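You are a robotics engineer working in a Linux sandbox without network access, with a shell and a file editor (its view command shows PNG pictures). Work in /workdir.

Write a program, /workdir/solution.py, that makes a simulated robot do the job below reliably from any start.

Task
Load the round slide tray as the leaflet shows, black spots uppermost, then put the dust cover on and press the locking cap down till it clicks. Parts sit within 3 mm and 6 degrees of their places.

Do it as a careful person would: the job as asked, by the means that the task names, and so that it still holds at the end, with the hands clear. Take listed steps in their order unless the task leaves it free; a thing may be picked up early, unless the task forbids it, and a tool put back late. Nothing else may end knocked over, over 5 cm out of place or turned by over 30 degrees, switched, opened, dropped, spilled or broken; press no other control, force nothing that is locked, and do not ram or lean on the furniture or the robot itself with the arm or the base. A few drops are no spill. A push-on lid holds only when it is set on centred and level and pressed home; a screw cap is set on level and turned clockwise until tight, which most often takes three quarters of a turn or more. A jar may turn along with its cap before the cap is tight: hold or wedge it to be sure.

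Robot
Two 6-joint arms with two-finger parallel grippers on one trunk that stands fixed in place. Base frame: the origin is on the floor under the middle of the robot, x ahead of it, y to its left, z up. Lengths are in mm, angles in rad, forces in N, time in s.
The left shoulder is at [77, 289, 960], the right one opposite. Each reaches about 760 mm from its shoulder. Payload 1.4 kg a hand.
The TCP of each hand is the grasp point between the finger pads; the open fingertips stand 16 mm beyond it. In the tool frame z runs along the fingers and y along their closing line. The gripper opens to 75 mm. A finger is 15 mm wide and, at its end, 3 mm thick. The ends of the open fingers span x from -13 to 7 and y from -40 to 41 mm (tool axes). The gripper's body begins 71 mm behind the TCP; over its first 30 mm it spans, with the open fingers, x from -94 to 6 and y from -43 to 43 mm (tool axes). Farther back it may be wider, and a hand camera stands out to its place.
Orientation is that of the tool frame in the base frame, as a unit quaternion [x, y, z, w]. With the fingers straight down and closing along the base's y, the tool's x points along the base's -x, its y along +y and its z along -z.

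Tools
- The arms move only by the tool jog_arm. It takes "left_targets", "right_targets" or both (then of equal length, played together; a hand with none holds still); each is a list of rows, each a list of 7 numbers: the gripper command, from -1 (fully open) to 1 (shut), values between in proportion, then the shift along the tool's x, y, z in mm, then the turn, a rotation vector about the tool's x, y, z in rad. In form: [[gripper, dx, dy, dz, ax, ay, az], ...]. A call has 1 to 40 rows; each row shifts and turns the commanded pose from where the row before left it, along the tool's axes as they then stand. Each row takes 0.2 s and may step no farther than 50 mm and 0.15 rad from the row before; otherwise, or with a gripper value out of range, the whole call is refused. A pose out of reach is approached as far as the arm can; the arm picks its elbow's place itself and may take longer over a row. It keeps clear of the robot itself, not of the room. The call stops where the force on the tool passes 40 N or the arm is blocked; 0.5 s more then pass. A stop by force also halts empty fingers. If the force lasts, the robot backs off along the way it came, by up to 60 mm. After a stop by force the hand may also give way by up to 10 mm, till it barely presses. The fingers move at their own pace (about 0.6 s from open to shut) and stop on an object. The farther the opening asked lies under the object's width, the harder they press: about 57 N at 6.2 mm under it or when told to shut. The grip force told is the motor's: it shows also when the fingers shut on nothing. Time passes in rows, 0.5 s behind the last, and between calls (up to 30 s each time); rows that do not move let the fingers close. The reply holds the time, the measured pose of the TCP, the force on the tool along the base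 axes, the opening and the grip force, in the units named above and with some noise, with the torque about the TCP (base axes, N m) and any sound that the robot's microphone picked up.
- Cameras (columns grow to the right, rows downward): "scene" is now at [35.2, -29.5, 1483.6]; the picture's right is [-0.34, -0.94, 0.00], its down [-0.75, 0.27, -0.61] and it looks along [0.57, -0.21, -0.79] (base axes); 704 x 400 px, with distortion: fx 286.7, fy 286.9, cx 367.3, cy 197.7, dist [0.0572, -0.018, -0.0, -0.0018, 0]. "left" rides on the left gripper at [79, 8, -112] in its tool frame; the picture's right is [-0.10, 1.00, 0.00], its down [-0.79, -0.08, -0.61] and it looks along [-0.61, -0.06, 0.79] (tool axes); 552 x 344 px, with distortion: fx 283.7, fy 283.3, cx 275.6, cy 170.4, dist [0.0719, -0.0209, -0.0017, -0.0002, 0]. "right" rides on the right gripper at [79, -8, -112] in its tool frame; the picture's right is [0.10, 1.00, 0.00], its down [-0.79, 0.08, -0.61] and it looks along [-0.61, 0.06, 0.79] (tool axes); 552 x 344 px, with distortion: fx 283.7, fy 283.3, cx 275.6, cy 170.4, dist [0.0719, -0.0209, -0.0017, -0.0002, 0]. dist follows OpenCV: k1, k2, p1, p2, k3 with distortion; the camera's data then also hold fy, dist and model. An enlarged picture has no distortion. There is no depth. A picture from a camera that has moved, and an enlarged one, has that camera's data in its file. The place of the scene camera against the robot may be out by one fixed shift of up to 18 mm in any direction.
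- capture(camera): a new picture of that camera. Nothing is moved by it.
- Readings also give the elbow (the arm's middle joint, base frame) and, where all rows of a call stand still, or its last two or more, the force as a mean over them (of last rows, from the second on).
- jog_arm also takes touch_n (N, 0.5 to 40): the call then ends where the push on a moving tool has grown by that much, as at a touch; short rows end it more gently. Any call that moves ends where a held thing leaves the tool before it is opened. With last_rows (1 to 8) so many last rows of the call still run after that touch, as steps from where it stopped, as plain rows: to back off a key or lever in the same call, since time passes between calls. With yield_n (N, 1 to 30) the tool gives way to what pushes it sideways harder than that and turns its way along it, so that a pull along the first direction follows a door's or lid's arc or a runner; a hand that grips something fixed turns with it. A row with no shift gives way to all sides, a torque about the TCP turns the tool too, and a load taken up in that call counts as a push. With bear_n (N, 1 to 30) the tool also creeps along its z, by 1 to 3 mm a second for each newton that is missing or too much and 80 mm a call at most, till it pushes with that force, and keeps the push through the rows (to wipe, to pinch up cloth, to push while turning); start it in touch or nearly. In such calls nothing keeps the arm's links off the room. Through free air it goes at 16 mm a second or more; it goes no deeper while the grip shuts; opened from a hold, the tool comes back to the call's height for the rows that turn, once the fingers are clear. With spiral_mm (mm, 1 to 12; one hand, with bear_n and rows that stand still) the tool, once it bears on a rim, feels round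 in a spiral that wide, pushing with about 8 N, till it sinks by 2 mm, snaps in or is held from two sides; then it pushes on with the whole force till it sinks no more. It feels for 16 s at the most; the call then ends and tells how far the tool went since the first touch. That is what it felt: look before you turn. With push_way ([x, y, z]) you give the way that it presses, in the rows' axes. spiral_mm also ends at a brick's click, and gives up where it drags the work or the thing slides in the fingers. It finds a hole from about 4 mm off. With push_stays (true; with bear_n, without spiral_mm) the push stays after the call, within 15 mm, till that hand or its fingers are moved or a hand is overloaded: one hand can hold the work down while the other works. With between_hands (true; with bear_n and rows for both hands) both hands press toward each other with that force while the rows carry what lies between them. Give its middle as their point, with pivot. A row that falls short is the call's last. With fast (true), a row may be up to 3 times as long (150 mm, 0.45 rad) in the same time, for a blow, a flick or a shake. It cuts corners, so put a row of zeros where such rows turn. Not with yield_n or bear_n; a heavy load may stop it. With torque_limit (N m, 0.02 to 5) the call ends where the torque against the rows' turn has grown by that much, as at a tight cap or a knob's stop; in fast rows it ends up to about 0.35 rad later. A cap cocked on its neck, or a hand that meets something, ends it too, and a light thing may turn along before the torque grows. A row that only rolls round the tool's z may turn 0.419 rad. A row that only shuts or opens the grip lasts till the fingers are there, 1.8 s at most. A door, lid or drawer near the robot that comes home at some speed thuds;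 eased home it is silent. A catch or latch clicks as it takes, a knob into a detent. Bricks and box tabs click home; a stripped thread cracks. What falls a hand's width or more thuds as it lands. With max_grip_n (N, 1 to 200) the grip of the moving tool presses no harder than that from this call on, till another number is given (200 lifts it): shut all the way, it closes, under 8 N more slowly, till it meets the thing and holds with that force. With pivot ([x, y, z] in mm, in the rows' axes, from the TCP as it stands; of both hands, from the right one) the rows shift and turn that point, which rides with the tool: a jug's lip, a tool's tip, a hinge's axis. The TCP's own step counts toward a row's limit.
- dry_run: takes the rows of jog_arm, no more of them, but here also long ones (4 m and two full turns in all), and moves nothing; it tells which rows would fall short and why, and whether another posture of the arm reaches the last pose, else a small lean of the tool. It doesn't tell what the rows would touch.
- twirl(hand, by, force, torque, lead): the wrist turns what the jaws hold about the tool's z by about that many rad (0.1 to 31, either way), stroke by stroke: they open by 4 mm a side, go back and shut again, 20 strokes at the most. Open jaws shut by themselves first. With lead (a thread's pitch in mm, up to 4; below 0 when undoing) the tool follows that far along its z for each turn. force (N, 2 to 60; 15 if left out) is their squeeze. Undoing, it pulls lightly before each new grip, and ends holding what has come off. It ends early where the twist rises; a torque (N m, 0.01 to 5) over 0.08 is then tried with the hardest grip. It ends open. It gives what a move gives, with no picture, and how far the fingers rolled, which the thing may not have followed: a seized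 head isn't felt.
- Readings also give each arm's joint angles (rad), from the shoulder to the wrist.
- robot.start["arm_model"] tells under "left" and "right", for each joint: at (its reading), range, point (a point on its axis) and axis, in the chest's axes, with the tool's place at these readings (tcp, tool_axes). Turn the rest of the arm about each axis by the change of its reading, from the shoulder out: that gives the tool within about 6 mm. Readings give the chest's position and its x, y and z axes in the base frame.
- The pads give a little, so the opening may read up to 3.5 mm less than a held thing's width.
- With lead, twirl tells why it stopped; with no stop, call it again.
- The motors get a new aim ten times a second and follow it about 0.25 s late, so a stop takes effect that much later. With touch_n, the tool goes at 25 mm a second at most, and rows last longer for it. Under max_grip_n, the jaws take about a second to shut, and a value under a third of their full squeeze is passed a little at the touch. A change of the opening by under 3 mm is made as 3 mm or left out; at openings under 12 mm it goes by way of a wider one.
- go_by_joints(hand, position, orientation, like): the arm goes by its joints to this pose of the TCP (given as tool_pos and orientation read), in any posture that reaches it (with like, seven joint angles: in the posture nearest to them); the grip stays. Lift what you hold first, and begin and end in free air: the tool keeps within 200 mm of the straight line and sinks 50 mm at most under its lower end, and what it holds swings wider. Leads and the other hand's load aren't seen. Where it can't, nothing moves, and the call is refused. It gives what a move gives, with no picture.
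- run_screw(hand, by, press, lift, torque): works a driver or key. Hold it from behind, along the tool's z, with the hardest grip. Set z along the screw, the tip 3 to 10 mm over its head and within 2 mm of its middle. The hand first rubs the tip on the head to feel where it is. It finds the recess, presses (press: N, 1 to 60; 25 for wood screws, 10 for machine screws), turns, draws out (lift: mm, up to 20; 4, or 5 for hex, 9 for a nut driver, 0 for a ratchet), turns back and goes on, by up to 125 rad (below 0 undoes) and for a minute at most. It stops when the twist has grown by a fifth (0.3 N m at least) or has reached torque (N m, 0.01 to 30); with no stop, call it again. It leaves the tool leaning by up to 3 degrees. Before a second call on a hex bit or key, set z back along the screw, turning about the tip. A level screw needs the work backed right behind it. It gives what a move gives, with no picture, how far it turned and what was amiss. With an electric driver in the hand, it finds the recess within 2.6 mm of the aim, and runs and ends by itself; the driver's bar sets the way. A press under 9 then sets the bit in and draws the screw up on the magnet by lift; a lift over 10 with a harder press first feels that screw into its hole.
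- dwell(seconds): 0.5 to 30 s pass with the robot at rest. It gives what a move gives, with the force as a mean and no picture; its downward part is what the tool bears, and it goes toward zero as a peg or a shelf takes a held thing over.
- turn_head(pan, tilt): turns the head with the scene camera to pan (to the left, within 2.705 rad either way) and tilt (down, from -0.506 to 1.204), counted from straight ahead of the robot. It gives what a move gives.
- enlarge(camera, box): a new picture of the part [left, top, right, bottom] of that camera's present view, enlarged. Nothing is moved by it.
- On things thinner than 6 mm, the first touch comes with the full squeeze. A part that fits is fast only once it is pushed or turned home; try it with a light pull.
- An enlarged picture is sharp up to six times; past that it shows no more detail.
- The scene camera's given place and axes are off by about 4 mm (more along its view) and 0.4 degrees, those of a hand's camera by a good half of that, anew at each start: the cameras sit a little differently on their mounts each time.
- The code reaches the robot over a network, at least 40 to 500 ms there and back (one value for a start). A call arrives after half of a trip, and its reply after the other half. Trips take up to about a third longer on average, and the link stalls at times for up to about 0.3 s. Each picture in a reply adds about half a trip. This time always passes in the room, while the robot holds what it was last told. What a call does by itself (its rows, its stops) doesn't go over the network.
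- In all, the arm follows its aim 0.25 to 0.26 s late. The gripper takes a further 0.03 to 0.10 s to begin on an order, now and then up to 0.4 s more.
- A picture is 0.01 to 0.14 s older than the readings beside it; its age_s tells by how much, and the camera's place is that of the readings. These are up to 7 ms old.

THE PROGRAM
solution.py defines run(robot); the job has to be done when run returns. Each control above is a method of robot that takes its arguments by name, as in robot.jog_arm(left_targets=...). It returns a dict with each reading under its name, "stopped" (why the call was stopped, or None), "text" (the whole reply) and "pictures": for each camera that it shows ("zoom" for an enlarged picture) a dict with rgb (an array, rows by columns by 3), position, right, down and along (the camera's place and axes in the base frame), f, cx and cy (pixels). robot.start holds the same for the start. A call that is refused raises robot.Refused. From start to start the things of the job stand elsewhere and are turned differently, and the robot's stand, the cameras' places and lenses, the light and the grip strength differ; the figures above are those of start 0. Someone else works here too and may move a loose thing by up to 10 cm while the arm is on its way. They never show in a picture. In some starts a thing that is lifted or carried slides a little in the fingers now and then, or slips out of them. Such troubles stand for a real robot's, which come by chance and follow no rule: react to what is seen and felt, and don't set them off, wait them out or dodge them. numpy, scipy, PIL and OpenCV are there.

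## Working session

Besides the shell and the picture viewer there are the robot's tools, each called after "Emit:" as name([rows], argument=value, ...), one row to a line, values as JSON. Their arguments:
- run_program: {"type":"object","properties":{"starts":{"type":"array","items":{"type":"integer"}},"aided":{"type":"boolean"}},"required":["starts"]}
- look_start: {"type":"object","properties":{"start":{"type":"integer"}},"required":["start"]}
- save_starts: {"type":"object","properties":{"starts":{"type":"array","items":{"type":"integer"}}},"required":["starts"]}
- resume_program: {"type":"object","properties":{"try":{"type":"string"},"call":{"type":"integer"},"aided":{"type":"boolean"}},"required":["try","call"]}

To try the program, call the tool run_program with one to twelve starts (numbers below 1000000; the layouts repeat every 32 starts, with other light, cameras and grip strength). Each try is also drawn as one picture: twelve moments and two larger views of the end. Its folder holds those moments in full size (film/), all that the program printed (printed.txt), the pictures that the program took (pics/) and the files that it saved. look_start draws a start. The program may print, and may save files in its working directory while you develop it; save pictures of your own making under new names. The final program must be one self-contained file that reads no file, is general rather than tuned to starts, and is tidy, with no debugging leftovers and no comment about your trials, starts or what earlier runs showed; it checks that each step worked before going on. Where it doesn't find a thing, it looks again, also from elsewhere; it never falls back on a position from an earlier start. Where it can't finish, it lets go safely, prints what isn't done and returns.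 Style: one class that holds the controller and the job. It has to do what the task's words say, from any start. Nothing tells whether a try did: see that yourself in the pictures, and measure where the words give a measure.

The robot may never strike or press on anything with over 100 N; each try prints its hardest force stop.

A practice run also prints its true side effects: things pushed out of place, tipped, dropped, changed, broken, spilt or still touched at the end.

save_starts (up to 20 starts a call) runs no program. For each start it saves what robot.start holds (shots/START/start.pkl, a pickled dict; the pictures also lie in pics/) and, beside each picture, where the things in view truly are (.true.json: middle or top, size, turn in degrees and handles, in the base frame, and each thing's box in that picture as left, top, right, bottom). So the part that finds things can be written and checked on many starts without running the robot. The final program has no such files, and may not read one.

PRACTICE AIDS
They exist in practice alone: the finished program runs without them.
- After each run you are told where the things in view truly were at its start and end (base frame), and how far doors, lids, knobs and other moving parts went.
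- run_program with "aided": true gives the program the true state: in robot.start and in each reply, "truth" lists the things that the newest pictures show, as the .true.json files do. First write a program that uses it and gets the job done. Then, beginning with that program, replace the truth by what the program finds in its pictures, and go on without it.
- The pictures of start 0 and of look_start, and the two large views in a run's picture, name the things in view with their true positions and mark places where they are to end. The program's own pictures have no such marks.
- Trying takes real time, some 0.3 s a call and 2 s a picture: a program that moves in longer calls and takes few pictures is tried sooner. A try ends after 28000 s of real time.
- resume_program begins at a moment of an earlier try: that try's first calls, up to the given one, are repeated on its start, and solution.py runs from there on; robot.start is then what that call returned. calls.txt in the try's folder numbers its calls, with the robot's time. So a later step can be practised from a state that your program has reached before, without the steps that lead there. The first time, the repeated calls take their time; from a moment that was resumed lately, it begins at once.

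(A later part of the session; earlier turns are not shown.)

View /workdir/pics/a.png

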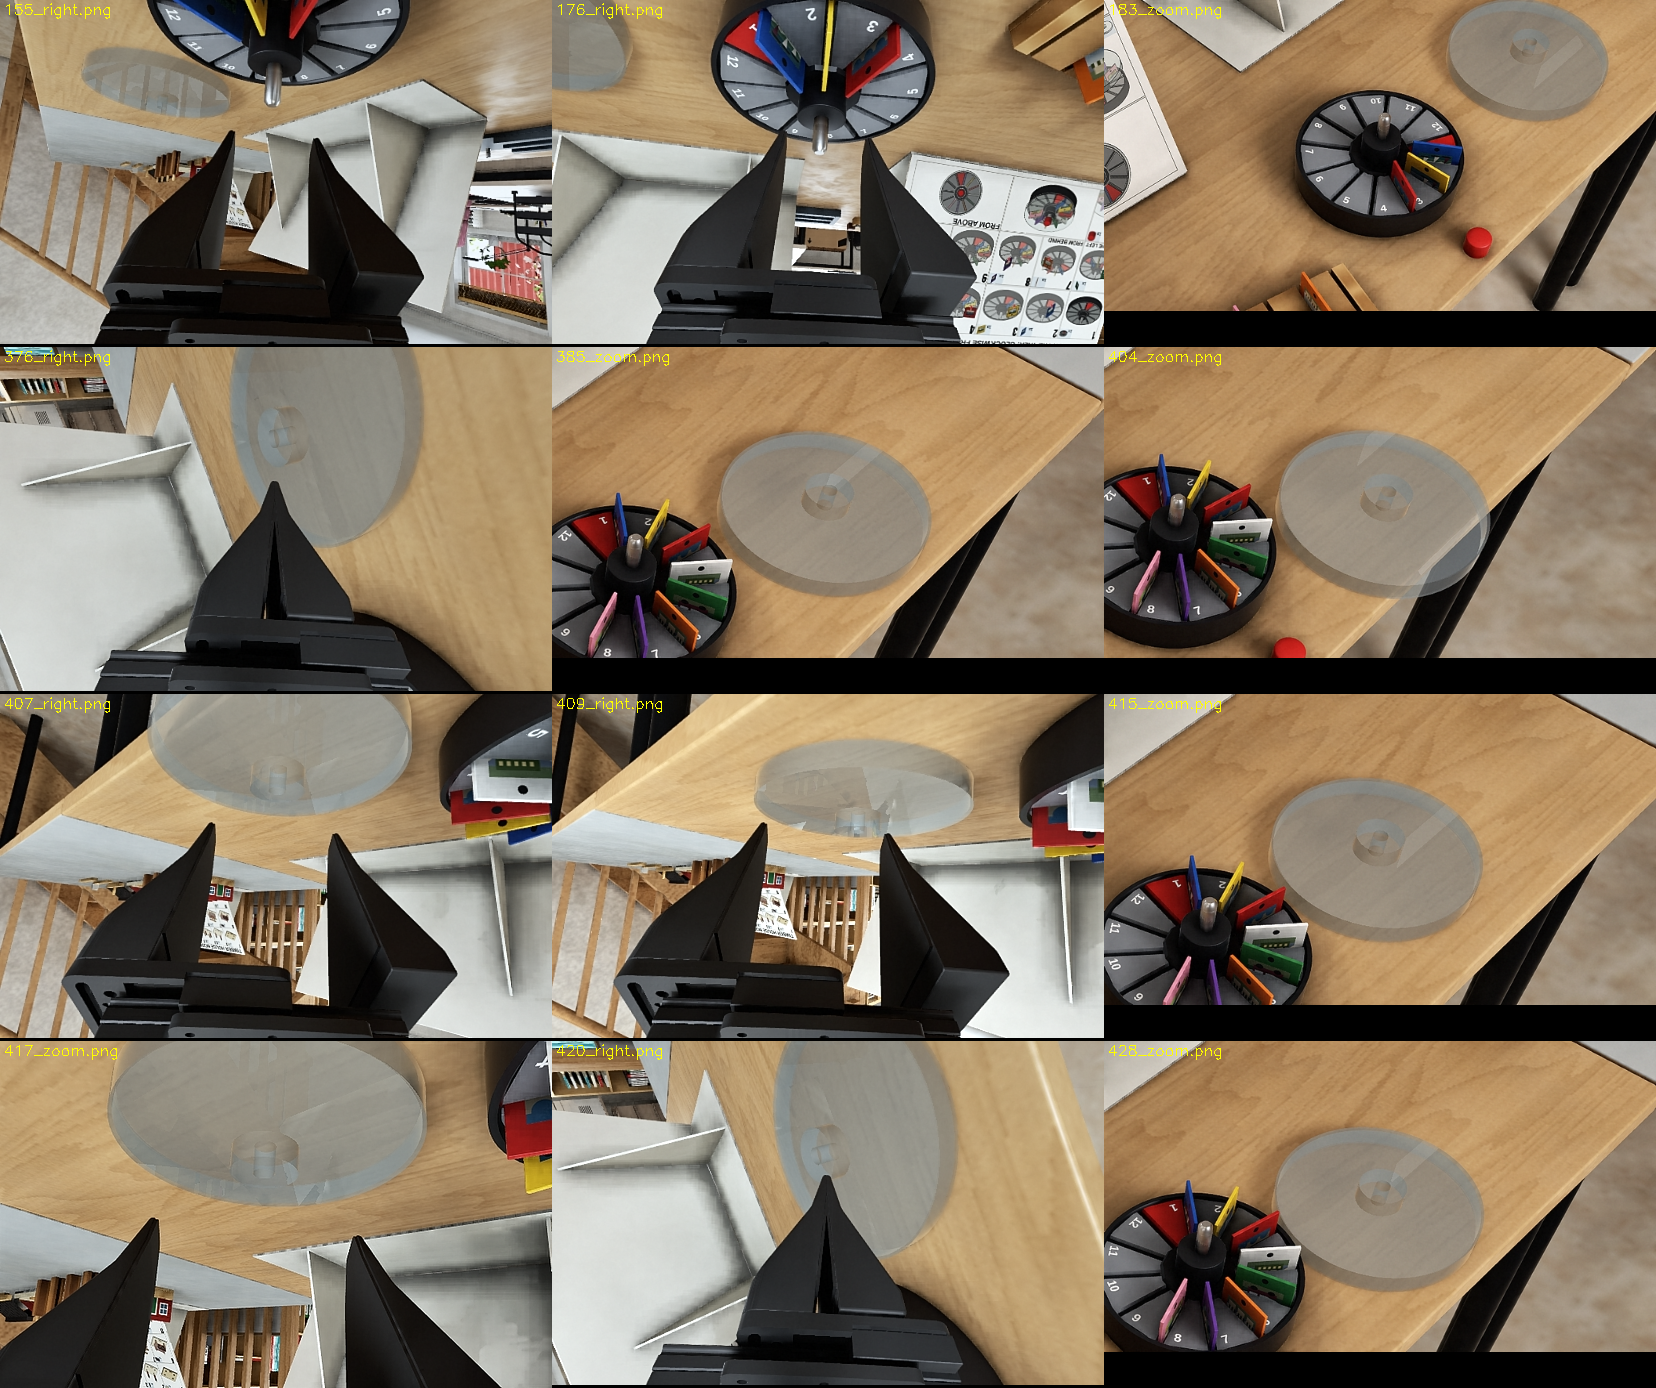

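Emit:
run_program(starts=[156452,440691,840081,287676,335724,477194,523399,561507,179117,679707], aided=false)

```text
start 156452: the program ran to its end; ended at 688 s after 405 calls; force stops 0; side effects: none; picture: runs/087_start156452/film.png
truly, at the start (base frame, mm): round slide tray middle [496.0, -119.0, 784.0], turned -171.0 degrees; blue slide middle [506.0, 112.0, 771.0], turned -112.0 degrees; yellow slide middle [546.0, 212.0, 771.0], turned -112.0 degrees; red slide middle [480.0, 45.0, 771.0], turned -112.0 degrees; white slide middle [573.0, 279.0, 771.0], turned -112.0 degrees; green slide middle [533.0, 179.0, 771.0], turned -112.0 degrees; orange slide middle [493.0, 78.0, 771.0], turned -112.0 degrees; purple slide middle [560.0, 245.0, 771.0], turned -112.0 degrees; pink slide middle [520.0, 145.0, 771.0], turned -112.0 degrees; dust cover middle [521.0, -457.0, 757.0], turned -158.0 degrees; locking cap middle [573.0, -272.0, 750.0], turned 41.0 degrees; black divider middle [445.0, 630.0, 756.0], turned -90.0 degrees; front cover middle [535.0, 630.0, 756.0], turned -90.0 degrees; ribbed board middle [535.0, 715.0, 747.0], turned -90.0 degrees; yellow ticket pad middle [448.0, 800.0, 758.0], turned -90.0 degrees
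truly, at the end (base frame, mm): round slide tray middle [489.0, -119.0, 784.0], turned 66.0 degrees; blue slide middle [540.0, -142.0, 771.0], turned 66.0 degrees; yellow slide middle [522.0, -165.0, 771.0], turned 36.0 degrees; red slide middle [495.0, -175.0, 771.0], turned 6.0 degrees; white slide middle [466.0, -170.0, 771.0], turned -24.0 degrees; green slide middle [443.0, -152.0, 771.0], turned -54.0 degrees; orange slide middle [433.0, -124.0, 771.0], turned -84.0 degrees; purple slide middle [438.0, -95.0, 771.0], turned -114.0 degrees; pink slide middle [456.0, -73.0, 771.0], turned -144.0 degrees; dust cover middle [490.0, -119.0, 799.0], turned -116.0 degrees; locking cap middle [489.0, -119.0, 827.0], turned 61.0 degrees; black divider middle [445.0, 630.0, 756.0], turned -90.0 degrees
The tray is loaded, covered and locked.

start 440691: the program ran to its end; ended at 673 s after 376 calls; force stops 0; side effects: none; picture: runs/087_start440691/film.png
truly, at the start (base frame, mm): round slide tray middle [531.0, -141.0, 784.0], turned -95.0 degrees; blue slide middle [470.0, 116.0, 771.0], turned -78.0 degrees; yellow slide middle [448.0, 222.0, 771.0], turned -78.0 degrees; red slide middle [485.0, 46.0, 771.0], turned -78.0 degrees; white slide middle [433.0, 292.0, 771.0], turned -78.0 degrees; green slide middle [455.0, 187.0, 771.0], turned -78.0 degrees; orange slide middle [478.0, 81.0, 771.0], turned -78.0 degrees; purple slide middle [440.0, 257.0, 771.0], turned -78.0 degrees; pink slide middle [463.0, 151.0, 771.0], turned -78.0 degrees; dust cover middle [511.0, -383.0, 757.0], turned -136.0 degrees; locking cap middle [397.0, -149.0, 750.0], turned -46.0 degrees; black divider middle [444.0, 580.0, 756.0], turned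 -90.0 degrees; slide sorter middle [459.0, 169.0, 751.0], turned -78.0 degrees; front cover middle [535.0, 580.0, 756.0], turned -90.0 degrees; yellow ticket pad middle [448.0, 750.0, 758.0], turned -90.0 degrees; ribbed board middle [535.0, 665.0, 747.0], turned -90.0 degrees
truly, at the end (base frame, mm): round slide tray middle [530.0, -139.0, 784.0], turned 57.0 degrees; blue slide middle [578.0, -169.0, 771.0], turned 57.0 degrees; yellow slide middle [557.0, -190.0, 771.0], turned 27.0 degrees; red slide middle [528.0, -195.0, 771.0], turned -3.0 degrees; white slide middle [500.0, -187.0, 771.0], turned -33.0 degrees; green slide middle [479.0, -165.0, 771.0], turned -63.0 degrees; orange slide middle [474.0, -136.0, 771.0], turned -93.0 degrees; purple slide middle [483.0, -108.0, 771.0], turned -123.0 degrees; pink slide middle [505.0, -89.0, 771.0], turned -153.0 degrees; dust cover middle [531.0, -138.0, 799.0], turned -94.0 degrees; locking cap middle [530.0, -139.0, 827.0], turned -51.0 degrees; black divider middle [444.0, 580.0, 756.0], turned -90.0 degrees
Mishap: the cover was moved.
The tray is loaded, covered and locked.

start 840081: the program ran to its end; ended at 571 s after 376 calls; force stops 0; side effects: none; picture: runs/087_start840081/film.png
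truly, at the start (base frame, mm): round slide tray middle [509.0, -75.0, 784.0], turned -175.0 degrees; blue slide middle [457.0, 223.0, 771.0], turned -98.0 degrees; yellow slide middle [472.0, 330.0, 771.0], turned -98.0 degrees; red slide middle [447.0, 152.0, 771.0], turned -98.0 degrees; white slide middle [482.0, 402.0, 771.0], turned -98.0 degrees; green slide middle [467.0, 295.0, 771.0], turned -98.0 degrees; orange slide middle [452.0, 188.0, 771.0], turned -98.0 degrees; purple slide middle [477.0, 366.0, 771.0], turned -98.0 degrees; pink slide middle [462.0, 259.0, 771.0], turned -98.0 degrees; dust cover middle [460.0, -364.0, 757.0], turned -131.0 degrees; locking cap middle [334.0, -23.0, 750.0], turned 84.0 degrees; slide sorter middle [464.0, 277.0, 751.0], turned -98.0 degrees
truly, at the end (base frame, mm): round slide tray middle [505.0, -80.0, 784.0], turned 100.0 degrees; blue slide middle [561.0, -71.0, 771.0], turned 99.0 degrees; yellow slide middle [558.0, -100.0, 771.0], turned 69.0 degrees; red slide middle [542.0, -124.0, 771.0], turned 40.0 degrees; white slide middle [515.0, -136.0, 771.0], turned 10.0 degrees; green slide middle [486.0, -134.0, 771.0], turned -20.0 degrees; orange slide middle [462.0, -116.0, 771.0], turned -50.0 degrees; purple slide middle [450.0, -90.0, 771.0], turned -80.0 degrees; pink slide middle [452.0, -61.0, 771.0], turned -110.0 degrees; dust cover middle [506.0, -80.0, 799.0], turned -95.0 degrees; locking cap middle [505.0, -80.0, 827.0], turned 65.0 degrees; black divider middle [394.0, 680.0, 756.0], turned -90.0 degrees
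The tray is loaded, covered and locked.

start 287676: the program ran to its end; ended at 604 s after 371 calls; force stops 0; side effects: none; picture: runs/087_start287676/film.png
truly, at the start (base frame, mm): round slide tray middle [504.0, -149.0, 784.0], turned -63.0 degrees; blue slide middle [457.0, 144.0, 771.0], turned -76.0 degrees; yellow slide middle [431.0, 249.0, 771.0], turned -76.0 degrees; red slide middle [475.0, 75.0, 771.0], turned -76.0 degrees; white slide middle [413.0, 319.0, 771.0], turned -76.0 degrees; green slide middle [440.0, 214.0, 771.0], turned -76.0 degrees; orange slide middle [466.0, 109.0, 771.0], turned -76.0 degrees; purple slide middle [422.0, 284.0, 771.0], turned -76.0 degrees; pink slide middle [449.0, 179.0, 771.0], turned -76.0 degrees; dust cover middle [476.0, -436.0, 757.0], turned 61.0 degrees; locking cap middle [355.0, -107.0, 750.0], turned -171.0 degrees; slide sorter middle [444.0, 197.0, 751.0], turned -76.0 degrees
truly, at the end (base frame, mm): round slide tray middle [502.0, -147.0, 784.0], turned 62.0 degrees; blue slide middle [552.0, -174.0, 771.0], turned 62.0 degrees; yellow slide middle [533.0, -196.0, 771.0], turned 32.0 degrees; red slide middle [503.0, -204.0, 771.0], turned 2.0 degrees; white slide middle [475.0, -198.0, 771.0], turned -28.0 degrees; green slide middle [453.0, -177.0, 771.0], turned -58.0 degrees; orange slide middle [445.0, -149.0, 771.0], turned -88.0 degrees; purple slide middle [450.0, -120.0, 771.0], turned -118.0 degrees; pink slide middle [472.0, -99.0, 771.0], turned -148.0 degrees; dust cover middle [501.0, -147.0, 799.0], turned 98.0 degrees; locking cap middle [502.0, -147.0, 827.0], turned 174.0 degrees; black divider middle [444.0, 630.0, 756.0], turned -90.0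 degrees
The tray is loaded, covered and locked.

start 335724: the program ran to its end; ended at 730 s after 398 calls; force stops 0; side effects: none; picture: runs/087_start335724/film.png
truly, at the start (base frame, mm): round slide tray middle [525.0, -131.0, 784.0], turned -33.0 degrees; blue slide middle [587.0, 110.0, 771.0], turned -62.0 degrees; yellow slide middle [536.0, 205.0, 771.0], turned -62.0 degrees; red slide middle [621.0, 47.0, 771.0], turned -62.0 degrees; white slide middle [501.0, 269.0, 771.0], turned -62.0 degrees; green slide middle [553.0, 173.0, 771.0], turned -62.0 degrees; orange slide middle [604.0, 78.0, 771.0], turned -62.0 degrees; purple slide middle [518.0, 237.0, 771.0], turned -62.0 degrees; pink slide middle [570.0, 142.0, 771.0], turned -62.0 degrees; dust cover middle [492.0, -486.0, 757.0], turned 0.0 degrees; locking cap middle [439.0, -326.0, 750.0], turned 106.0 degrees; black divider middle [445.0, 630.0, 756.0], turned -90.0 degrees; front cover middle [535.0, 630.0, 756.0], turned -90.0 degrees; ribbed board middle [535.0, 715.0, 747.0], turned -90.0 degrees; yellow ticket pad middle [448.0, 800.0, 758.0], turned -90.0 degrees; slide sorter middle [561.0, 158.0, 751.0], turned -62.0 degrees
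truly, at the end (base frame, mm): round slide tray middle [525.0, -135.0, 784.0], turned 63.0 degrees; blue slide middle [576.0, -161.0, 771.0], turned 63.0 degrees; yellow slide middle [556.0, -182.0, 771.0], turned 33.0 degrees; red slide middle [528.0, -191.0, 771.0], turned 3.0 degrees; white slide middle [500.0, -186.0, 771.0], turned -27.0 degrees; green slide middle [478.0, -166.0, 771.0], turned -57.0 degrees; orange slide middle [469.0, -138.0, 771.0], turned -86.0 degrees; purple slide middle [475.0, -110.0, 771.0], turned -117.0 degrees; pink slide middle [493.0, -87.0, 771.0], turned -147.0 degrees; dust cover middle [525.0, -135.0, 799.0], turned 42.0 degrees; locking cap middle [525.0, -135.0, 827.0], turned 130.0 degrees; black divider middle [445.0, 630.0, 756.0], turned -90.0 degrees
The tray is loaded, covered and locked.

start 477194: the program ran to its end; ended at 647 s after 402 calls; force stops 0; side effects: none; picture: runs/087_start477194/film.png
truly, at the start (base frame, mm): round slide tray middle [441.0, -117.0, 784.0], turned 76.0 degrees; blue slide middle [504.0, 182.0, 771.0], turned -83.0 degrees; yellow slide middle [490.0, 289.0, 771.0], turned -83.0 degrees; red slide middle [513.0, 111.0, 771.0], turned -83.0 degrees; white slide middle [481.0, 361.0, 771.0], turned -83.0 degrees; green slide middle [495.0, 253.0, 771.0], turned -83.0 degrees; orange slide middle [509.0, 146.0, 771.0], turned -83.0 degrees; purple slide middle [486.0, 325.0, 771.0], turned -83.0 degrees; pink slide middle [499.0, 218.0, 771.0], turned -83.0 degrees; dust cover middle [411.0, -366.0, 757.0], turned -104.0 degrees; locking cap middle [590.0, -184.0, 750.0], turned 153.0 degrees; black divider middle [395.0, 680.0, 756.0], turned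 -90.0 degrees; front cover middle [485.0, 680.0, 756.0], turned -90.0 degrees; ribbed board middle [485.0, 765.0, 747.0], turned -90.0 degrees; slide sorter middle [497.0, 236.0, 751.0], turned -83.0 degrees; blue ticket pad middle [572.0, 680.0, 758.0], turned -90.0 degrees
truly, at the end (base frame, mm): round slide tray middle [443.0, -116.0, 784.0], turned 72.0 degrees; blue slide middle [497.0, -134.0, 771.0], turned 71.0 degrees; yellow slide middle [481.0, -159.0, 771.0], turned 42.0 degrees; red slide middle [454.0, -172.0, 771.0], turned 12.0 degrees; white slide middle [424.0, -170.0, 771.0], turned -18.0 degrees; green slide middle [400.0, -154.0, 771.0], turned -48.0 degrees; orange slide middle [387.0, -127.0, 771.0], turned -78.0 degrees; purple slide middle [389.0, -98.0, 771.0], turned -109.0 degrees; pink slide middle [405.0, -74.0, 771.0], turned -138.0 degrees; dust cover middle [444.0, -116.0, 799.0], turned -66.0 degrees; locking cap middle [443.0, -116.0, 827.0], turned 166.0 degrees; black divider middle [395.0, 680.0, 756.0], turned -90.0 degrees
The tray is loaded, covered and locked.

start 523399: the program ran to its end; ended at 594 s after 379 calls; force stops 0; side effects: none; picture: runs/087_start523399/film.png
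truly, at the start (base frame, mm): round slide tray middle [483.0, -157.0, 784.0], turned -84.0 degrees; blue slide middle [490.0, 111.0, 771.0], turned -65.0 degrees; yellow slide middle [444.0, 208.0, 771.0], turned -65.0 degrees; red slide middle [520.0, 45.0, 771.0], turned -65.0 degrees; white slide middle [414.0, 274.0, 771.0], turned -65.0 degrees; green slide middle [459.0, 176.0, 771.0], turned -65.0 degrees; orange slide middle [505.0, 78.0, 771.0], turned -65.0 degrees; purple slide middle [429.0, 241.0, 771.0], turned -65.0 degrees; pink slide middle [475.0, 143.0, 771.0], turned -65.0 degrees; dust cover middle [459.0, -449.0, 757.0], turned 71.0 degrees; locking cap middle [304.0, -270.0, 750.0], turned 82.0 degrees; black divider middle [395.0, 580.0, 756.0], turned -90.0 degrees; front cover middle [485.0, 580.0, 756.0], turned -90.0 degrees; ribbed board middle [485.0, 665.0, 747.0], turned -90.0 degrees; yellow ticket pad middle [398.0, 750.0, 758.0], turned -90.0 degrees; blue ticket pad middle [572.0, 580.0, 758.0], turned -90.0 degrees
truly, at the end (base frame, mm): round slide tray middle [437.0, -195.0, 784.0], turned 63.0 degrees; blue slide middle [487.0, -220.0, 771.0], turned 63.0 degrees; yellow slide middle [468.0, -242.0, 771.0], turned 33.0 degrees; red slide middle [440.0, -252.0, 771.0], turned 3.0 degrees; white slide middle [411.0, -247.0, 771.0], turned -27.0 degrees; green slide middle [389.0, -226.0, 771.0], turned -57.0 degrees; orange slide middle [379.0, -199.0, 771.0], turned -87.0 degrees; purple slide middle [385.0, -170.0, 771.0], turned -117.0 degrees; pink slide middle [405.0, -148.0, 771.0], turned -147.0 degrees; dust cover middle [437.0, -195.0, 799.0], turned 108.0 degrees; locking cap middle [437.0, -195.0, 827.0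], turned 61.0 degrees; black divider middle [395.0, 580.0, 756.0], turned -90.0 degrees; front cover middle [485.0, 580.0, 756.0], turned -90.0 degrees
Mishap: the tray was moved.
The tray is loaded, covered and locked.

start 561507: the program ran to its end; ended at 666 s after 370 calls; force stops 0; side effects: none; picture: runs/087_start561507/film.png
truly, at the start (base frame, mm): round slide tray middle [466.0, -107.0, 784.0], turned 4.0 degrees; blue slide middle [512.0, 143.0, 771.0], turned -89.0 degrees; yellow slide middle [510.0, 251.0, 771.0], turned -89.0 degrees; red slide middle [514.0, 71.0, 771.0], turned -89.0 degrees; white slide middle [508.0, 323.0, 771.0], turned -89.0 degrees; green slide middle [511.0, 215.0, 771.0], turned -89.0 degrees; orange slide middle [513.0, 107.0, 771.0], turned -89.0 degrees; purple slide middle [509.0, 287.0, 771.0], turned -89.0 degrees; pink slide middle [512.0, 179.0, 771.0], turned -89.0 degrees; dust cover middle [447.0, -388.0, 757.0], turned 17.0 degrees; locking cap middle [320.0, -184.0, 750.0], turned -154.0 degrees; black divider middle [395.0, 630.0, 756.0], turned -90.0 degrees; front cover middle [485.0, 630.0, 756.0], turned -90.0 degrees; ribbed board middle [485.0, 715.0, 747.0], turned -90.0 degrees; yellow ticket pad middle [398.0, 800.0, 758.0], turned -90.0 degrees; slide sorter middle [511.0, 197.0, 751.0], turned -89.0 degrees
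truly, at the end (base frame, mm): round slide tray middle [462.0, -110.0, 784.0], turned 74.0 degrees; blue slide middle [517.0, -126.0, 771.0], turned 74.0 degrees; yellow slide middle [501.0, -151.0, 771.0], turned 43.0 degrees; red slide middle [476.0, -165.0, 771.0], turned 14.0 degrees; white slide middle [446.0, -165.0, 771.0], turned -16.0 degrees; green slide middle [421.0, -149.0, 771.0], turned -47.0 degrees; orange slide middle [407.0, -124.0, 771.0], turned -76.0 degrees; purple slide middle [407.0, -94.0, 771.0], turned -106.0 degrees; pink slide middle [423.0, -69.0, 771.0], turned -136.0 degrees; dust cover middle [462.0, -110.0, 799.0], turned 51.0 degrees; locking cap middle [462.0, -110.0, 827.0], turned -153.0 degrees; black divider middle [395.0, 630.0, 756.0], turned -90.0 degrees; front cover middle [485.0, 630.0, 756.0], turned -90.0 degrees
The tray is loaded, covered and locked.

start 179117: the program ran to its end; ended at 618 s after 383 calls; force stops 0; side effects: none; picture: runs/087_start179117/film.png
truly, at the start (base frame, mm): round slide tray middle [378.0, -191.0, 784.0], turned 61.0 degrees; blue slide middle [537.0, 69.0, 771.0], turned -75.0 degrees; yellow slide middle [508.0, 173.0, 771.0], turned -75.0 degrees; red slide middle [556.0, 0.0, 771.0], turned -75.0 degrees; white slide middle [489.0, 243.0, 771.0], turned -75.0 degrees; green slide middle [518.0, 139.0, 771.0], turned -75.0 degrees; orange slide middle [547.0, 34.0, 771.0], turned -75.0 degrees; purple slide middle [499.0, 208.0, 771.0], turned -75.0 degrees; pink slide middle [527.0, 104.0, 771.0], turned -75.0 degrees; dust cover middle [478.0, -460.0, 757.0], turned -100.0 degrees; locking cap middle [564.0, -172.0, 750.0], turned 158.0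 degrees; slide sorter middle [523.0, 121.0, 751.0], turned -75.0 degrees; slide leaflet middle [742.0, 124.0, 873.0], turned -86.0 degrees; black divider middle [395.0, 580.0, 756.0], turned -90.0 degrees
truly, at the end (base frame, mm): round slide tray middle [374.0, -189.0, 784.0], turned 53.0 degrees; blue slide middle [420.0, -223.0, 771.0], turned 53.0 degrees; yellow slide middle [396.0, -242.0, 771.0], turned 23.0 degrees; red slide middle [367.0, -245.0, 771.0], turned -7.0 degrees; white slide middle [339.0, -234.0, 771.0], turned -37.0 degrees; green slide middle [321.0, -211.0, 771.0], turned -67.0 degrees; orange slide middle [317.0, -182.0, 771.0], turned -97.0 degrees; purple slide middle [328.0, -154.0, 771.0], turned -127.0 degrees; pink slide middle [352.0, -137.0, 771.0], turned -157.0 degrees; dust cover middle [374.0, -189.0, 799.0], turned -62.0 degrees; locking cap middle [374.0, -189.0, 827.0], turned 162.0 degrees; black divider middle [395.0, 580.0, 756.0], turned -90.0 degrees; front cover middle [485.0, 580.0, 756.0], turned -90.0 degrees
The tray is loaded, covered and locked.

start 679707: the program ran to its end; ended at 554 s after 353 calls; force stops 0; side effects: none; picture: runs/087_start679707/film.png
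truly, at the start (base frame, mm): round slide tray middle [518.0, -122.0, 784.0], turned -67.0 degrees; blue slide middle [504.0, 151.0, 771.0], turned -73.0 degrees; yellow slide middle [472.0, 255.0, 771.0], turned -73.0 degrees; red slide middle [525.0, 83.0, 771.0], turned -73.0 degrees; white slide middle [450.0, 323.0, 771.0], turned -73.0 degrees; green slide middle [482.0, 220.0, 771.0], turned -73.0 degrees; orange slide middle [515.0, 117.0, 771.0], turned -73.0 degrees; purple slide middle [461.0, 289.0, 771.0], turned -73.0 degrees; pink slide middle [493.0, 186.0, 771.0], turned -73.0 degrees; dust cover middle [526.0, -423.0, 757.0], turned -73.0 degrees; locking cap middle [357.0, -343.0, 750.0], turned 95.0 degrees; black divider middle [444.0, 630.0, 756.0], turned -90.0 degrees; front cover middle [535.0, 630.0, 756.0], turned -90.0 degrees; slide sorter middle [488.0, 203.0, 751.0], turned -73.0 degrees; yellow ticket pad middle [448.0, 800.0, 758.0], turned -90.0 degrees; ribbed board middle [535.0, 715.0, 747.0], turned -90.0 degrees
truly, at the end (base frame, mm): round slide tray middle [518.0, -126.0, 784.0], turned 55.0 degrees; blue slide middle [564.0, -158.0, 771.0], turned 56.0 degrees; yellow slide middle [542.0, -177.0, 771.0], turned 25.0 degrees; red slide middle [513.0, -183.0, 771.0], turned -5.0 degrees; white slide middle [485.0, -172.0, 771.0], turned -35.0 degrees; green slide middle [467.0, -150.0, 771.0], turned -65.0 degrees; orange slide middle [461.0, -121.0, 771.0], turned -95.0 degrees; purple slide middle [471.0, -94.0, 771.0], turned -125.0 degrees; pink slide middle [494.0, -75.0, 771.0], turned -155.0 degrees; dust cover middle [519.0, -126.0, 799.0], turned -37.0 degrees; locking cap middle [518.0, -126.0, 827.0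], turned 124.0 degrees; black divider middle [444.0, 630.0, 756.0], turned -90.0 degrees
The tray is loaded, covered and locked.
```

Emit:
run_program(starts=[481806,453567,828946,911881,964088,558709,276445,925154,957701,879240], aided=false)

```text
start 481806: the program ran to its end; ended at 774 s after 392 calls; force stops 0; side effects: none; picture: runs/088_start481806/film.png
truly, at the start (base frame, mm): round slide tray middle [471.0, -101.0, 784.0], turned 129.0 degrees; blue slide middle [475.0, 227.0, 771.0], turned -119.0 degrees; yellow slide middle [527.0, 322.0, 771.0], turned -119.0 degrees; red slide middle [440.0, 164.0, 771.0], turned -119.0 degrees; white slide middle [562.0, 385.0, 771.0], turned -119.0 degrees; green slide middle [509.0, 290.0, 771.0], turned -119.0 degrees; orange slide middle [457.0, 196.0, 771.0], turned -119.0 degrees; purple slide middle [544.0, 353.0, 771.0], turned -119.0 degrees; pink slide middle [492.0, 259.0, 771.0], turned -119.0 degrees; dust cover middle [484.0, -376.0, 757.0], turned 50.0 degrees; locking cap middle [316.0, -305.0, 750.0], turned 169.0 degrees; black divider middle [395.0, 680.0, 756.0], turned -90.0 degrees; front cover middle [485.0, 680.0, 756.0], turned -90.0 degrees
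truly, at the end (base frame, mm): round slide tray middle [469.0, -98.0, 784.0], turned 37.0 degrees; blue slide middle [503.0, -144.0, 771.0], turned 37.0 degrees; yellow slide middle [476.0, -155.0, 771.0], turned 7.0 degrees; red slide middle [446.0, -151.0, 771.0], turned -23.0 degrees; white slide middle [424.0, -133.0, 771.0], turned -53.0 degrees; green slide middle [412.0, -105.0, 771.0], turned -83.0 degrees; orange slide middle [417.0, -76.0, 771.0], turned -113.0 degrees; purple slide middle [435.0, -53.0, 771.0], turned -143.0 degrees; pink slide middle [462.0, -42.0, 771.0], turned -173.0 degrees; dust cover middle [469.0, -98.0, 799.0], turned 94.0 degrees; locking cap middle [469.0, -98.0, 827.0], turned -164.0 degrees; black divider middle [395.0, 680.0, 756.0], turned -90.0 degrees
Mishap: the cover was moved.
The tray is loaded, covered and locked.

start 453567: the program ran to its end; ended at 634 s after 392 calls; force stops 0; side effects: none; picture: runs/088_start453567/film.png
truly, at the start (base frame, mm): round slide tray middle [471.0, -73.0, 784.0], turned 92.0 degrees; blue slide middle [515.0, 191.0, 771.0], turned -89.0 degrees; yellow slide middle [514.0, 299.0, 771.0], turned -89.0 degrees; red slide middle [517.0, 119.0, 771.0], turned -89.0 degrees; white slide middle [512.0, 371.0, 771.0], turned -89.0 degrees; green slide middle [514.0, 263.0, 771.0], turned -89.0 degrees; orange slide middle [516.0, 155.0, 771.0], turned -89.0 degrees; purple slide middle [513.0, 335.0, 771.0], turned -89.0 degrees; pink slide middle [515.0, 227.0, 771.0], turned -89.0 degrees; dust cover middle [511.0, -318.0, 757.0], turned -95.0 degrees; locking cap middle [368.0, -292.0, 750.0], turned 166.0 degrees; black divider middle [394.0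, 680.0, 756.0], turned -90.0 degrees; front cover middle [485.0, 680.0, 756.0], turned -90.0 degrees; ribbed board middle [485.0, 765.0, 747.0], turned -90.0 degrees; yellow ticket pad middle [398.0, 850.0, 758.0], turned -90.0 degrees; blue ticket pad middle [572.0, 680.0, 758.0], turned -90.0 degrees
truly, at the end (base frame, mm): round slide tray middle [469.0, -73.0, 784.0], turned 107.0 degrees; blue slide middle [524.0, -56.0, 771.0], turned 107.0 degrees; yellow slide middle [524.0, -86.0, 771.0], turned 76.0 degrees; red slide middle [510.0, -112.0, 771.0], turned 47.0 degrees; white slide middle [485.0, -127.0, 771.0], turned 17.0 degrees; green slide middle [456.0, -128.0, 771.0], turned -13.0 degrees; orange slide middle [431.0, -114.0, 771.0], turned -43.0 degrees; purple slide middle [415.0, -89.0, 771.0], turned -73.0 degrees; pink slide middle [414.0, -60.0, 771.0], turned -103.0 degrees; dust cover middle [469.0, -72.0, 799.0], turned -64.0 degrees; locking cap middle [469.0, -73.0, 827.0], turned -166.0 degrees; black divider middle [394.0, 680.0, 756.0], turned -90.0 degrees
The tray is loaded, covered and locked.

start 828946: the program ran to its end; ended at 615 s after 404 calls; force stops 0; side effects: none; picture: runs/088_start828946/film.png
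truly, at the start (base frame, mm): round slide tray middle [497.0, -11.0, 784.0], turned 109.0 degrees; blue slide middle [436.0, 215.0, 771.0], turned -79.0 degrees; yellow slide middle [416.0, 321.0, 771.0], turned -79.0 degrees; red slide middle [450.0, 144.0, 771.0], turned -79.0 degrees; white slide middle [402.0, 391.0, 771.0], turned -79.0 degrees; green slide middle [423.0, 285.0, 771.0], turned -79.0 degrees; orange slide middle [443.0, 179.0, 771.0], turned -79.0 degrees; purple slide middle [409.0, 356.0, 771.0], turned -79.0 degrees; pink slide middle [430.0, 250.0, 771.0], turned -79.0 degrees; dust cover middle [512.0, -288.0, 757.0], turned 86.0 degrees; locking cap middle [377.0, -238.0, 750.0], turned -162.0 degrees; slide sorter middle [426.0, 268.0, 751.0], turned -79.0 degrees
truly, at the end (base frame, mm): round slide tray middle [496.0, -15.0, 784.0], turned 113.0 degrees; blue slide middle [548.0, 8.0, 771.0], turned 114.0 degrees; yellow slide middle [552.0, -21.0, 771.0], turned 83.0 degrees; red slide middle [541.0, -49.0, 771.0], turned 53.0 degrees; white slide middle [518.0, -67.0, 771.0], turned 23.0 degrees; green slide middle [489.0, -71.0, 771.0], turned -6.0 degrees; orange slide middle [462.0, -60.0, 771.0], turned -37.0 degrees; purple slide middle [444.0, -38.0, 771.0], turned -67.0 degrees; pink slide middle [439.0, -8.0, 771.0], turned -96.0 degrees; dust cover middle [496.0, -15.0, 799.0], turned 118.0 degrees; locking cap middle [496.0, -15.0, 827.0], turned -139.0 degrees; slide sorter middle [426.0, 267.0, 751.0], turned -79.0 degrees
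The tray is loaded, covered and locked.

start 911881: the program ran to its end; ended at 767 s after 398 calls; force stops 0; side effects: none; picture: runs/088_start911881/film.png
truly, at the start (base frame, mm): round slide tray middle [553.0, -170.0, 784.0], turned -100.0 degrees; blue slide middle [513.0, 117.0, 771.0], turned -110.0 degrees; yellow slide middle [550.0, 218.0, 771.0], turned -110.0 degrees; red slide middle [487.0, 50.0, 771.0], turned -110.0 degrees; white slide middle [575.0, 286.0, 771.0], turned -110.0 degrees; green slide middle [538.0, 185.0, 771.0], turned -110.0 degrees; orange slide middle [500.0, 83.0, 771.0], turned -110.0 degrees; purple slide middle [563.0, 252.0, 771.0], turned -110.0 degrees; pink slide middle [525.0, 151.0, 771.0], turned -110.0 degrees; dust cover middle [525.0, -546.0, 757.0], turned -24.0 degrees; locking cap middle [419.0, -319.0, 750.0], turned -9.0 degrees; black divider middle [445.0, 580.0, 756.0], turned -90.0 degrees; front cover middle [535.0, 580.0, 756.0], turned -90.0 degrees; yellow ticket pad middle [448.0, 750.0, 758.0], turned -90.0 degrees; ribbed board middle [535.0, 665.0, 747.0], turned -90.0 degrees; blue ticket pad middle [622.0, 580.0, 758.0], turned -90.0 degrees
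truly, at the end (base frame, mm): round slide tray middle [547.0, -174.0, 784.0], turned 73.0 degrees; blue slide middle [601.0, -190.0, 771.0], turned 73.0 degrees; yellow slide middle [585.0, -215.0, 771.0], turned 43.0 degrees; red slide middle [560.0, -229.0, 771.0], turned 13.0 degrees; white slide middle [530.0, -228.0, 771.0], turned -17.0 degrees; green slide middle [505.0, -213.0, 771.0], turned -47.0 degrees; orange slide middle [491.0, -186.0, 771.0], turned -77.0 degrees; purple slide middle [492.0, -157.0, 771.0], turned -107.0 degrees; pink slide middle [508.0, -132.0, 771.0], turned -138.0 degrees; dust cover middle [547.0, -173.0, 799.0], turned 19.0 degrees; locking cap middle [547.0, -174.0, 827.0], turned 8.0 degrees; black divider middle [445.0, 580.0, 756.0], turned -90.0 degrees
The tray is loaded, covered and locked.

start 964088: the program ran to its end; ended at 582 s after 350 calls; force stops 0; side effects: none; picture: runs/088_start964088/film.png
truly, at the start (base frame, mm): round slide tray middle [430.0, -143.0, 784.0], turned -146.0 degrees; blue slide middle [491.0, 116.0, 771.0], turned -85.0 degrees; yellow slide middle [481.0, 224.0, 771.0], turned -85.0 degrees; red slide middle [498.0, 45.0, 771.0], turned -85.0 degrees; white slide middle [474.0, 296.0, 771.0], turned -85.0 degrees; green slide middle [484.0, 188.0, 771.0], turned -85.0 degrees; orange slide middle [494.0, 81.0, 771.0], turned -85.0 degrees; purple slide middle [478.0, 260.0, 771.0], turned -85.0 degrees; pink slide middle [488.0, 152.0, 771.0], turned -85.0 degrees; dust cover middle [410.0, -463.0, 757.0], turned 82.0 degrees; locking cap middle [474.0, -315.0, 750.0], turned -80.0 degrees; black divider middle [345.0, 630.0, 756.0], turned -90.0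 degrees; front cover middle [435.0, 630.0, 756.0], turned -90.0 degrees; blue ticket pad middle [522.0, 630.0, 758.0], turned -90.0 degrees; ribbed board middle [435.0, 715.0, 747.0], turned -90.0 degrees; yellow ticket pad middle [348.0, 800.0, 758.0], turned -90.0 degrees
truly, at the end (base frame, mm): round slide tray middle [428.0, -143.0, 784.0], turned 39.0 degrees; blue slide middle [464.0, -187.0, 771.0], turned 39.0 degrees; yellow slide middle [437.0, -199.0, 771.0], turned 9.0 degrees; red slide middle [407.0, -197.0, 771.0], turned -21.0 degrees; white slide middle [384.0, -179.0, 771.0], turned -51.0 degrees; green slide middle [372.0, -153.0, 771.0], turned -81.0 degrees; orange slide middle [376.0, -123.0, 771.0], turned -111.0 degrees; purple slide middle [392.0, -99.0, 771.0], turned -141.0 degrees; pink slide middle [419.0, -87.0, 771.0], turned -171.0 degrees; dust cover middle [429.0, -143.0, 799.0], turned 131.0 degrees; locking cap middle [428.0, -143.0, 827.0], turned -54.0 degrees; black divider middle [345.0, 630.0, 756.0], turned -90.0 degrees; front cover middle [435.0, 630.0, 756.0], turned -90.0 degrees
The tray is loaded, covered and locked.

start 558709: the program ran to its end; ended at 660 s after 380 calls; force stops 0; side effects: none; picture: runs/088_start558709/film.png
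truly, at the start (base frame, mm): round slide tray middle [446.0, -54.0, 784.0], turned 144.0 degrees; blue slide middle [471.0, 186.0, 771.0], turned -86.0 degrees; yellow slide middle [464.0, 293.0, 771.0], turned -86.0 degrees; red slide middle [476.0, 114.0, 771.0], turned -86.0 degrees; white slide middle [459.0, 365.0, 771.0], turned -86.0 degrees; green slide middle [466.0, 258.0, 771.0], turned -86.0 degrees; orange slide middle [474.0, 150.0, 771.0], turned -86.0 degrees; purple slide middle [461.0, 329.0, 771.0], turned -86.0 degrees; pink slide middle [469.0, 222.0, 771.0], turned -86.0 degrees; dust cover middle [509.0, -408.0, 757.0], turned -175.0 degrees; locking cap middle [548.0, -252.0, 750.0], turned -166.0 degrees; black divider middle [395.0, 680.0, 756.0], turned -90.0 degrees; front cover middle [485.0, 680.0, 756.0], turned -90.0 degrees; slide sorter middle [468.0, 240.0, 751.0], turned -86.0 degrees; ribbed board middle [485.0, 765.0, 747.0], turned -90.0 degrees
truly, at the end (base frame, mm): round slide tray middle [440.0, -57.0, 784.0], turned 47.0 degrees; blue slide middle [481.0, -95.0, 771.0], turned 47.0 degrees; yellow slide middle [456.0, -112.0, 771.0], turned 17.0 degrees; red slide middle [427.0, -112.0, 771.0], turned -13.0 degrees; white slide middle [400.0, -99.0, 771.0], turned -43.0 degrees; green slide middle [386.0, -73.0, 771.0], turned -73.0 degrees; orange slide middle [385.0, -44.0, 771.0], turned -103.0 degrees; purple slide middle [398.0, -18.0, 771.0], turned -133.0 degrees; pink slide middle [424.0, -3.0, 771.0], turned -163.0 degrees; dust cover middle [440.0, -57.0, 799.0], turned -129.0 degrees; locking cap middle [440.0, -57.0, 827.0], turned -139.0 degrees; black divider middle [395.0, 680.0, 756.0], turned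 -90.0 degrees
The tray is loaded, covered and locked.

start 276445: the program ran to its end; ended at 672 s after 396 calls; force stops 0; side effects: none; picture: runs/088_start276445/film.png
truly, at the start (base frame, mm): round slide tray middle [393.0, -172.0, 784.0], turned -172.0 degrees; blue slide middle [511.0, 75.0, 771.0], turned -67.0 degrees; yellow slide middle [468.0, 174.0, 771.0], turned -67.0 degrees; red slide middle [539.0, 8.0, 771.0], turned -67.0 degrees; white slide middle [440.0, 240.0, 771.0], turned -67.0 degrees; green slide middle [482.0, 141.0, 771.0], turned -67.0 degrees; orange slide middle [525.0, 42.0, 771.0], turned -67.0 degrees; purple slide middle [454.0, 207.0, 771.0], turned -67.0 degrees; pink slide middle [496.0, 108.0, 771.0], turned -67.0 degrees; dust cover middle [447.0, -464.0, 757.0], turned -79.0 degrees; locking cap middle [567.0, -211.0, 750.0], turned -47.0 degrees; black divider middle [395.0, 580.0, 756.0], turned -90.0 degrees; front cover middle [485.0, 580.0, 756.0], turned -90.0 degrees; ribbed board middle [485.0, 665.0, 747.0], turned -90.0 degrees; yellow ticket pad middle [398.0, 750.0, 758.0], turned -90.0 degrees; slide sorter middle [489.0, 124.0, 751.0], turned -67.0 degrees
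truly, at the end (base frame, mm): round slide tray middle [389.0, -171.0, 784.0], turned 65.0 degrees; blue slide middle [441.0, -195.0, 771.0], turned 65.0 degrees; yellow slide middle [421.0, -218.0, 771.0], turned 35.0 degrees; red slide middle [393.0, -229.0, 771.0], turned 5.0 degrees; white slide middle [365.0, -223.0, 771.0], turned -25.0 degrees; green slide middle [342.0, -204.0, 771.0], turned -55.0 degrees; orange slide middle [333.0, -176.0, 771.0], turned -85.0 degrees; purple slide middle [338.0, -147.0, 771.0], turned -116.0 degrees; pink slide middle [357.0, -125.0, 771.0], turned -145.0 degrees; dust cover middle [389.0, -172.0, 799.0], turned -34.0 degrees; locking cap middle [389.0, -171.0, 827.0], turned -36.0 degrees; black divider middle [395.0, 580.0, 756.0], turned -90.0 degrees; front cover middle [485.0, 580.0, 756.0], turned -90.0 degrees
The tray is loaded, covered and locked.

start 925154: the program ran to its end; ended at 599 s after 357 calls; force stops 0; side effects: none; picture: runs/088_start925154/film.png
truly, at the start (base frame, mm): round slide tray middle [512.0, -29.0, 784.0], turned -136.0 degrees; blue slide middle [524.0, 234.0, 771.0], turned -110.0 degrees; yellow slide middle [560.0, 335.0, 771.0], turned -110.0 degrees; red slide middle [499.0, 166.0, 771.0], turned -110.0 degrees; white slide middle [585.0, 403.0, 771.0], turned -110.0 degrees; green slide middle [548.0, 302.0, 771.0], turned -110.0 degrees; orange slide middle [511.0, 200.0, 771.0], turned -110.0 degrees; purple slide middle [573.0, 369.0, 771.0], turned -110.0 degrees; pink slide middle [536.0, 268.0, 771.0], turned -110.0 degrees; dust cover middle [553.0, -307.0, 757.0], turned -74.0 degrees; locking cap middle [397.0, -245.0, 750.0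], turned 12.0 degrees; black divider middle [445.0, 730.0, 756.0], turned -90.0 degrees; slide sorter middle [542.0, 285.0, 751.0], turned -110.0 degrees; front cover middle [535.0, 730.0, 756.0], turned -90.0 degrees
truly, at the end (base frame, mm): round slide tray middle [509.0, -33.0, 784.0], turned 51.0 degrees; blue slide middle [552.0, -69.0, 771.0], turned 51.0 degrees; yellow slide middle [530.0, -87.0, 771.0], turned 21.0 degrees; red slide middle [500.0, -90.0, 771.0], turned -9.0 degrees; white slide middle [473.0, -78.0, 771.0], turned -39.0 degrees; green slide middle [456.0, -53.0, 771.0], turned -69.0 degrees; orange slide middle [453.0, -24.0, 771.0], turned -99.0 degrees; purple slide middle [465.0, 3.0, 771.0], turned -129.0 degrees; pink slide middle [489.0, 19.0, 771.0], turned -159.0 degrees; dust cover middle [510.0, -34.0, 799.0], turned -41.0 degrees; locking cap middle [509.0, -33.0, 827.0], turned 34.0 degrees
The tray is loaded, covered and locked.

start 957701: the program ran to its end; ended at 570 s after 414 calls; force stops 0; side effects: none; picture: runs/088_start957701/film.png
truly, at the start (base frame, mm): round slide tray middle [493.0, -115.0, 784.0], turned -48.0 degrees; blue slide middle [516.0, 155.0, 771.0], turned -103.0 degrees; yellow slide middle [541.0, 260.0, 771.0], turned -103.0 degrees; red slide middle [500.0, 85.0, 771.0], turned -103.0 degrees; white slide middle [558.0, 330.0, 771.0], turned -103.0 degrees; green slide middle [533.0, 225.0, 771.0], turned -103.0 degrees; orange slide middle [508.0, 120.0, 771.0], turned -103.0 degrees; purple slide middle [550.0, 295.0, 771.0], turned -103.0 degrees; pink slide middle [525.0, 190.0, 771.0], turned -103.0 degrees; dust cover middle [495.0, -364.0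, 757.0], turned 97.0 degrees; locking cap middle [633.0, -343.0, 750.0], turned -44.0 degrees; black divider middle [445.0, 630.0, 756.0], turned -90.0 degrees; front cover middle [535.0, 630.0, 756.0], turned -90.0 degrees; yellow ticket pad middle [448.0, 800.0, 758.0], turned -90.0 degrees; ribbed board middle [535.0, 715.0, 747.0], turned -90.0 degrees; slide sorter middle [529.0, 207.0, 751.0], turned -103.0 degrees
truly, at the end (base frame, mm): round slide tray middle [490.0, -115.0, 784.0], turned 72.0 degrees; blue slide middle [543.0, -132.0, 771.0], turned 72.0 degrees; yellow slide middle [527.0, -157.0, 771.0], turned 42.0 degrees; red slide middle [501.0, -170.0, 771.0], turned 12.0 degrees; white slide middle [472.0, -169.0, 771.0], turned -18.0 degrees; green slide middle [447.0, -153.0, 771.0], turned -48.0 degrees; orange slide middle [434.0, -127.0, 771.0], turned -78.0 degrees; purple slide middle [436.0, -98.0, 771.0], turned -108.0 degrees; pink slide middle [452.0, -73.0, 771.0], turned -138.0 degrees; dust cover middle [484.0, -228.0, 785.0], turned 123.0 degrees; locking cap middle [633.0, -343.0, 750.0], turned -44.0 degrees; black divider middle [445.0, 630.0, 756.0], turned -90.0 degrees
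Mishap: the cover slipped out of the right hand.
Gave up: the cover was not found.
Not done: putting the cover on, locking the cap.

start 879240: the program ran to its end; ended at 701 s after 377 calls; force stops 0; side effects: none; picture: runs/088_start879240/film.png
truly, at the start (base frame, mm): round slide tray middle [481.0, -162.0, 784.0], turned -115.0 degrees; blue slide middle [516.0, 85.0, 771.0], turned -64.0 degrees; yellow slide middle [469.0, 182.0, 771.0], turned -64.0 degrees; red slide middle [547.0, 20.0, 771.0], turned -64.0 degrees; white slide middle [438.0, 247.0, 771.0], turned -64.0 degrees; green slide middle [485.0, 149.0, 771.0], turned -64.0 degrees; orange slide middle [531.0, 52.0, 771.0], turned -64.0 degrees; purple slide middle [454.0, 214.0, 771.0], turned -64.0 degrees; pink slide middle [500.0, 117.0, 771.0], turned -64.0 degrees; dust cover middle [483.0, -491.0, 757.0], turned -124.0 degrees; locking cap middle [630.0, -49.0, 750.0], turned -180.0 degrees; black divider middle [445.0, 630.0, 756.0], turned -90.0 degrees; front cover middle [535.0, 630.0, 756.0], turned -90.0 degrees; yellow ticket pad middle [448.0, 800.0, 758.0], turned -90.0 degrees; ribbed board middle [535.0, 715.0, 747.0], turned -90.0 degrees
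truly, at the end (base frame, mm): round slide tray middle [482.0, -160.0, 784.0], turned 166.0 degrees; blue slide middle [496.0, -106.0, 771.0], turned 166.0 degrees; yellow slide middle [521.0, -120.0, 771.0], turned 136.0 degrees; red slide middle [536.0, -145.0, 771.0], turned 105.0 degrees; white slide middle [537.0, -174.0, 771.0], turned 76.0 degrees; green slide middle [522.0, -200.0, 771.0], turned 46.0 degrees; orange slide middle [498.0, -215.0, 771.0], turned 16.0 degrees; purple slide middle [468.0, -216.0, 771.0], turned -14.0 degrees; pink slide middle [443.0, -201.0, 771.0], turned -44.0 degrees; dust cover middle [482.0, -161.0, 799.0], turned -81.0 degrees; locking cap middle [482.0, -160.0, 827.0], turned -155.0 degrees; black divider middle [445.0, 630.0, 756.0], turned -90.0 degrees
The tray is loaded, covered and locked.
```

```bash
cd /workdir; ls runs/088_start957701/pics | grep png | tail -60 | tr '\n' ' '; echo; sed -n '325,372p' runs/088_start957701/calls.txt | cut -c1-120
```

```text
382_zoom.png 384_scene.png 385_zoom.png 386_zoom.png 387_zoom.png 388_zoom.png 389_zoom.png 391_scene.png 392_zoom.png 393_zoom.png 394_zoom.png 395_zoom.png 396_zoom.png 398_scene.png 399_zoom.png 400_zoom.png 401_zoom.png 402_zoom.png 404_scene.png 405_zoom.png 406_zoom.png 407_zoom.png 408_zoom.png 410_scene.png 411_zoom.png 412_zoom.png 413_zoom.png 414_zoom.png 416_left.png 417_zoom.png 418_zoom.png 419_zoom.png 420_left.png 421_zoom.png 423_left.png 424_zoom.png 425_zoom.png 426_zoom.png 427_zoom.png 429_left.png 430_zoom.png 431_zoom.png 432_zoom.png 436_right.png 437_zoom.png 438_zoom.png 440_zoom.png 441_zoom.png 443_right.png 444_zoom.png 445_zoom.png 446_zoom.png 447_zoom.png 448_zoom.png 450_right.png 451_right.png 452_zoom.png 453_zoom.png 454_right.png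 455_zoom.png 
325 494.4 s jog_arm
326 494.5 s capture
327 495.9 s jog_arm
328 497.1 s jog_arm
329 498.1 s jog_arm
330 499.1 s jog_arm
331 499.8 s jog_arm
332 502.0 s jog_arm
333 504.7 s jog_arm
334 508.9 s jog_arm
335 509.9 s turn_head
336 510.0 s capture
337 510.1 s enlarge
338 510.6 s enlarge
339 511.0 s enlarge
340 511.5 s enlarge
341 511.8 s enlarge
342 513.5 s turn_head
343 513.6 s capture
344 513.7 s enlarge
345 514.1 s enlarge
346 514.6 s enlarge
347 514.9 s enlarge
348 515.4 s enlarge
349 517.5 s turn_head
350 517.5 s capture
351 517.7 s enlarge
352 518.2 s enlarge
353 518.6 s enlarge
354 519.1 s enlarge
355 519.6 s enlarge
356 521.4 s turn_head
357 521.4 s capture
358 521.6 s enlarge
359 522.1 s enlarge
360 522.5 s enlarge
361 522.9 s enlarge
362 524.7 s turn_head
363 524.8 s capture
364 525.0 s enlarge
365 525.4 s enlarge
366 525.8 s enlarge
367 526.2 s enlarge
368 528.4 s turn_head
369 528.4 s capture
370 528.6 s enlarge
371 529.0 s enlarge
372 529.5 s enlarge
```

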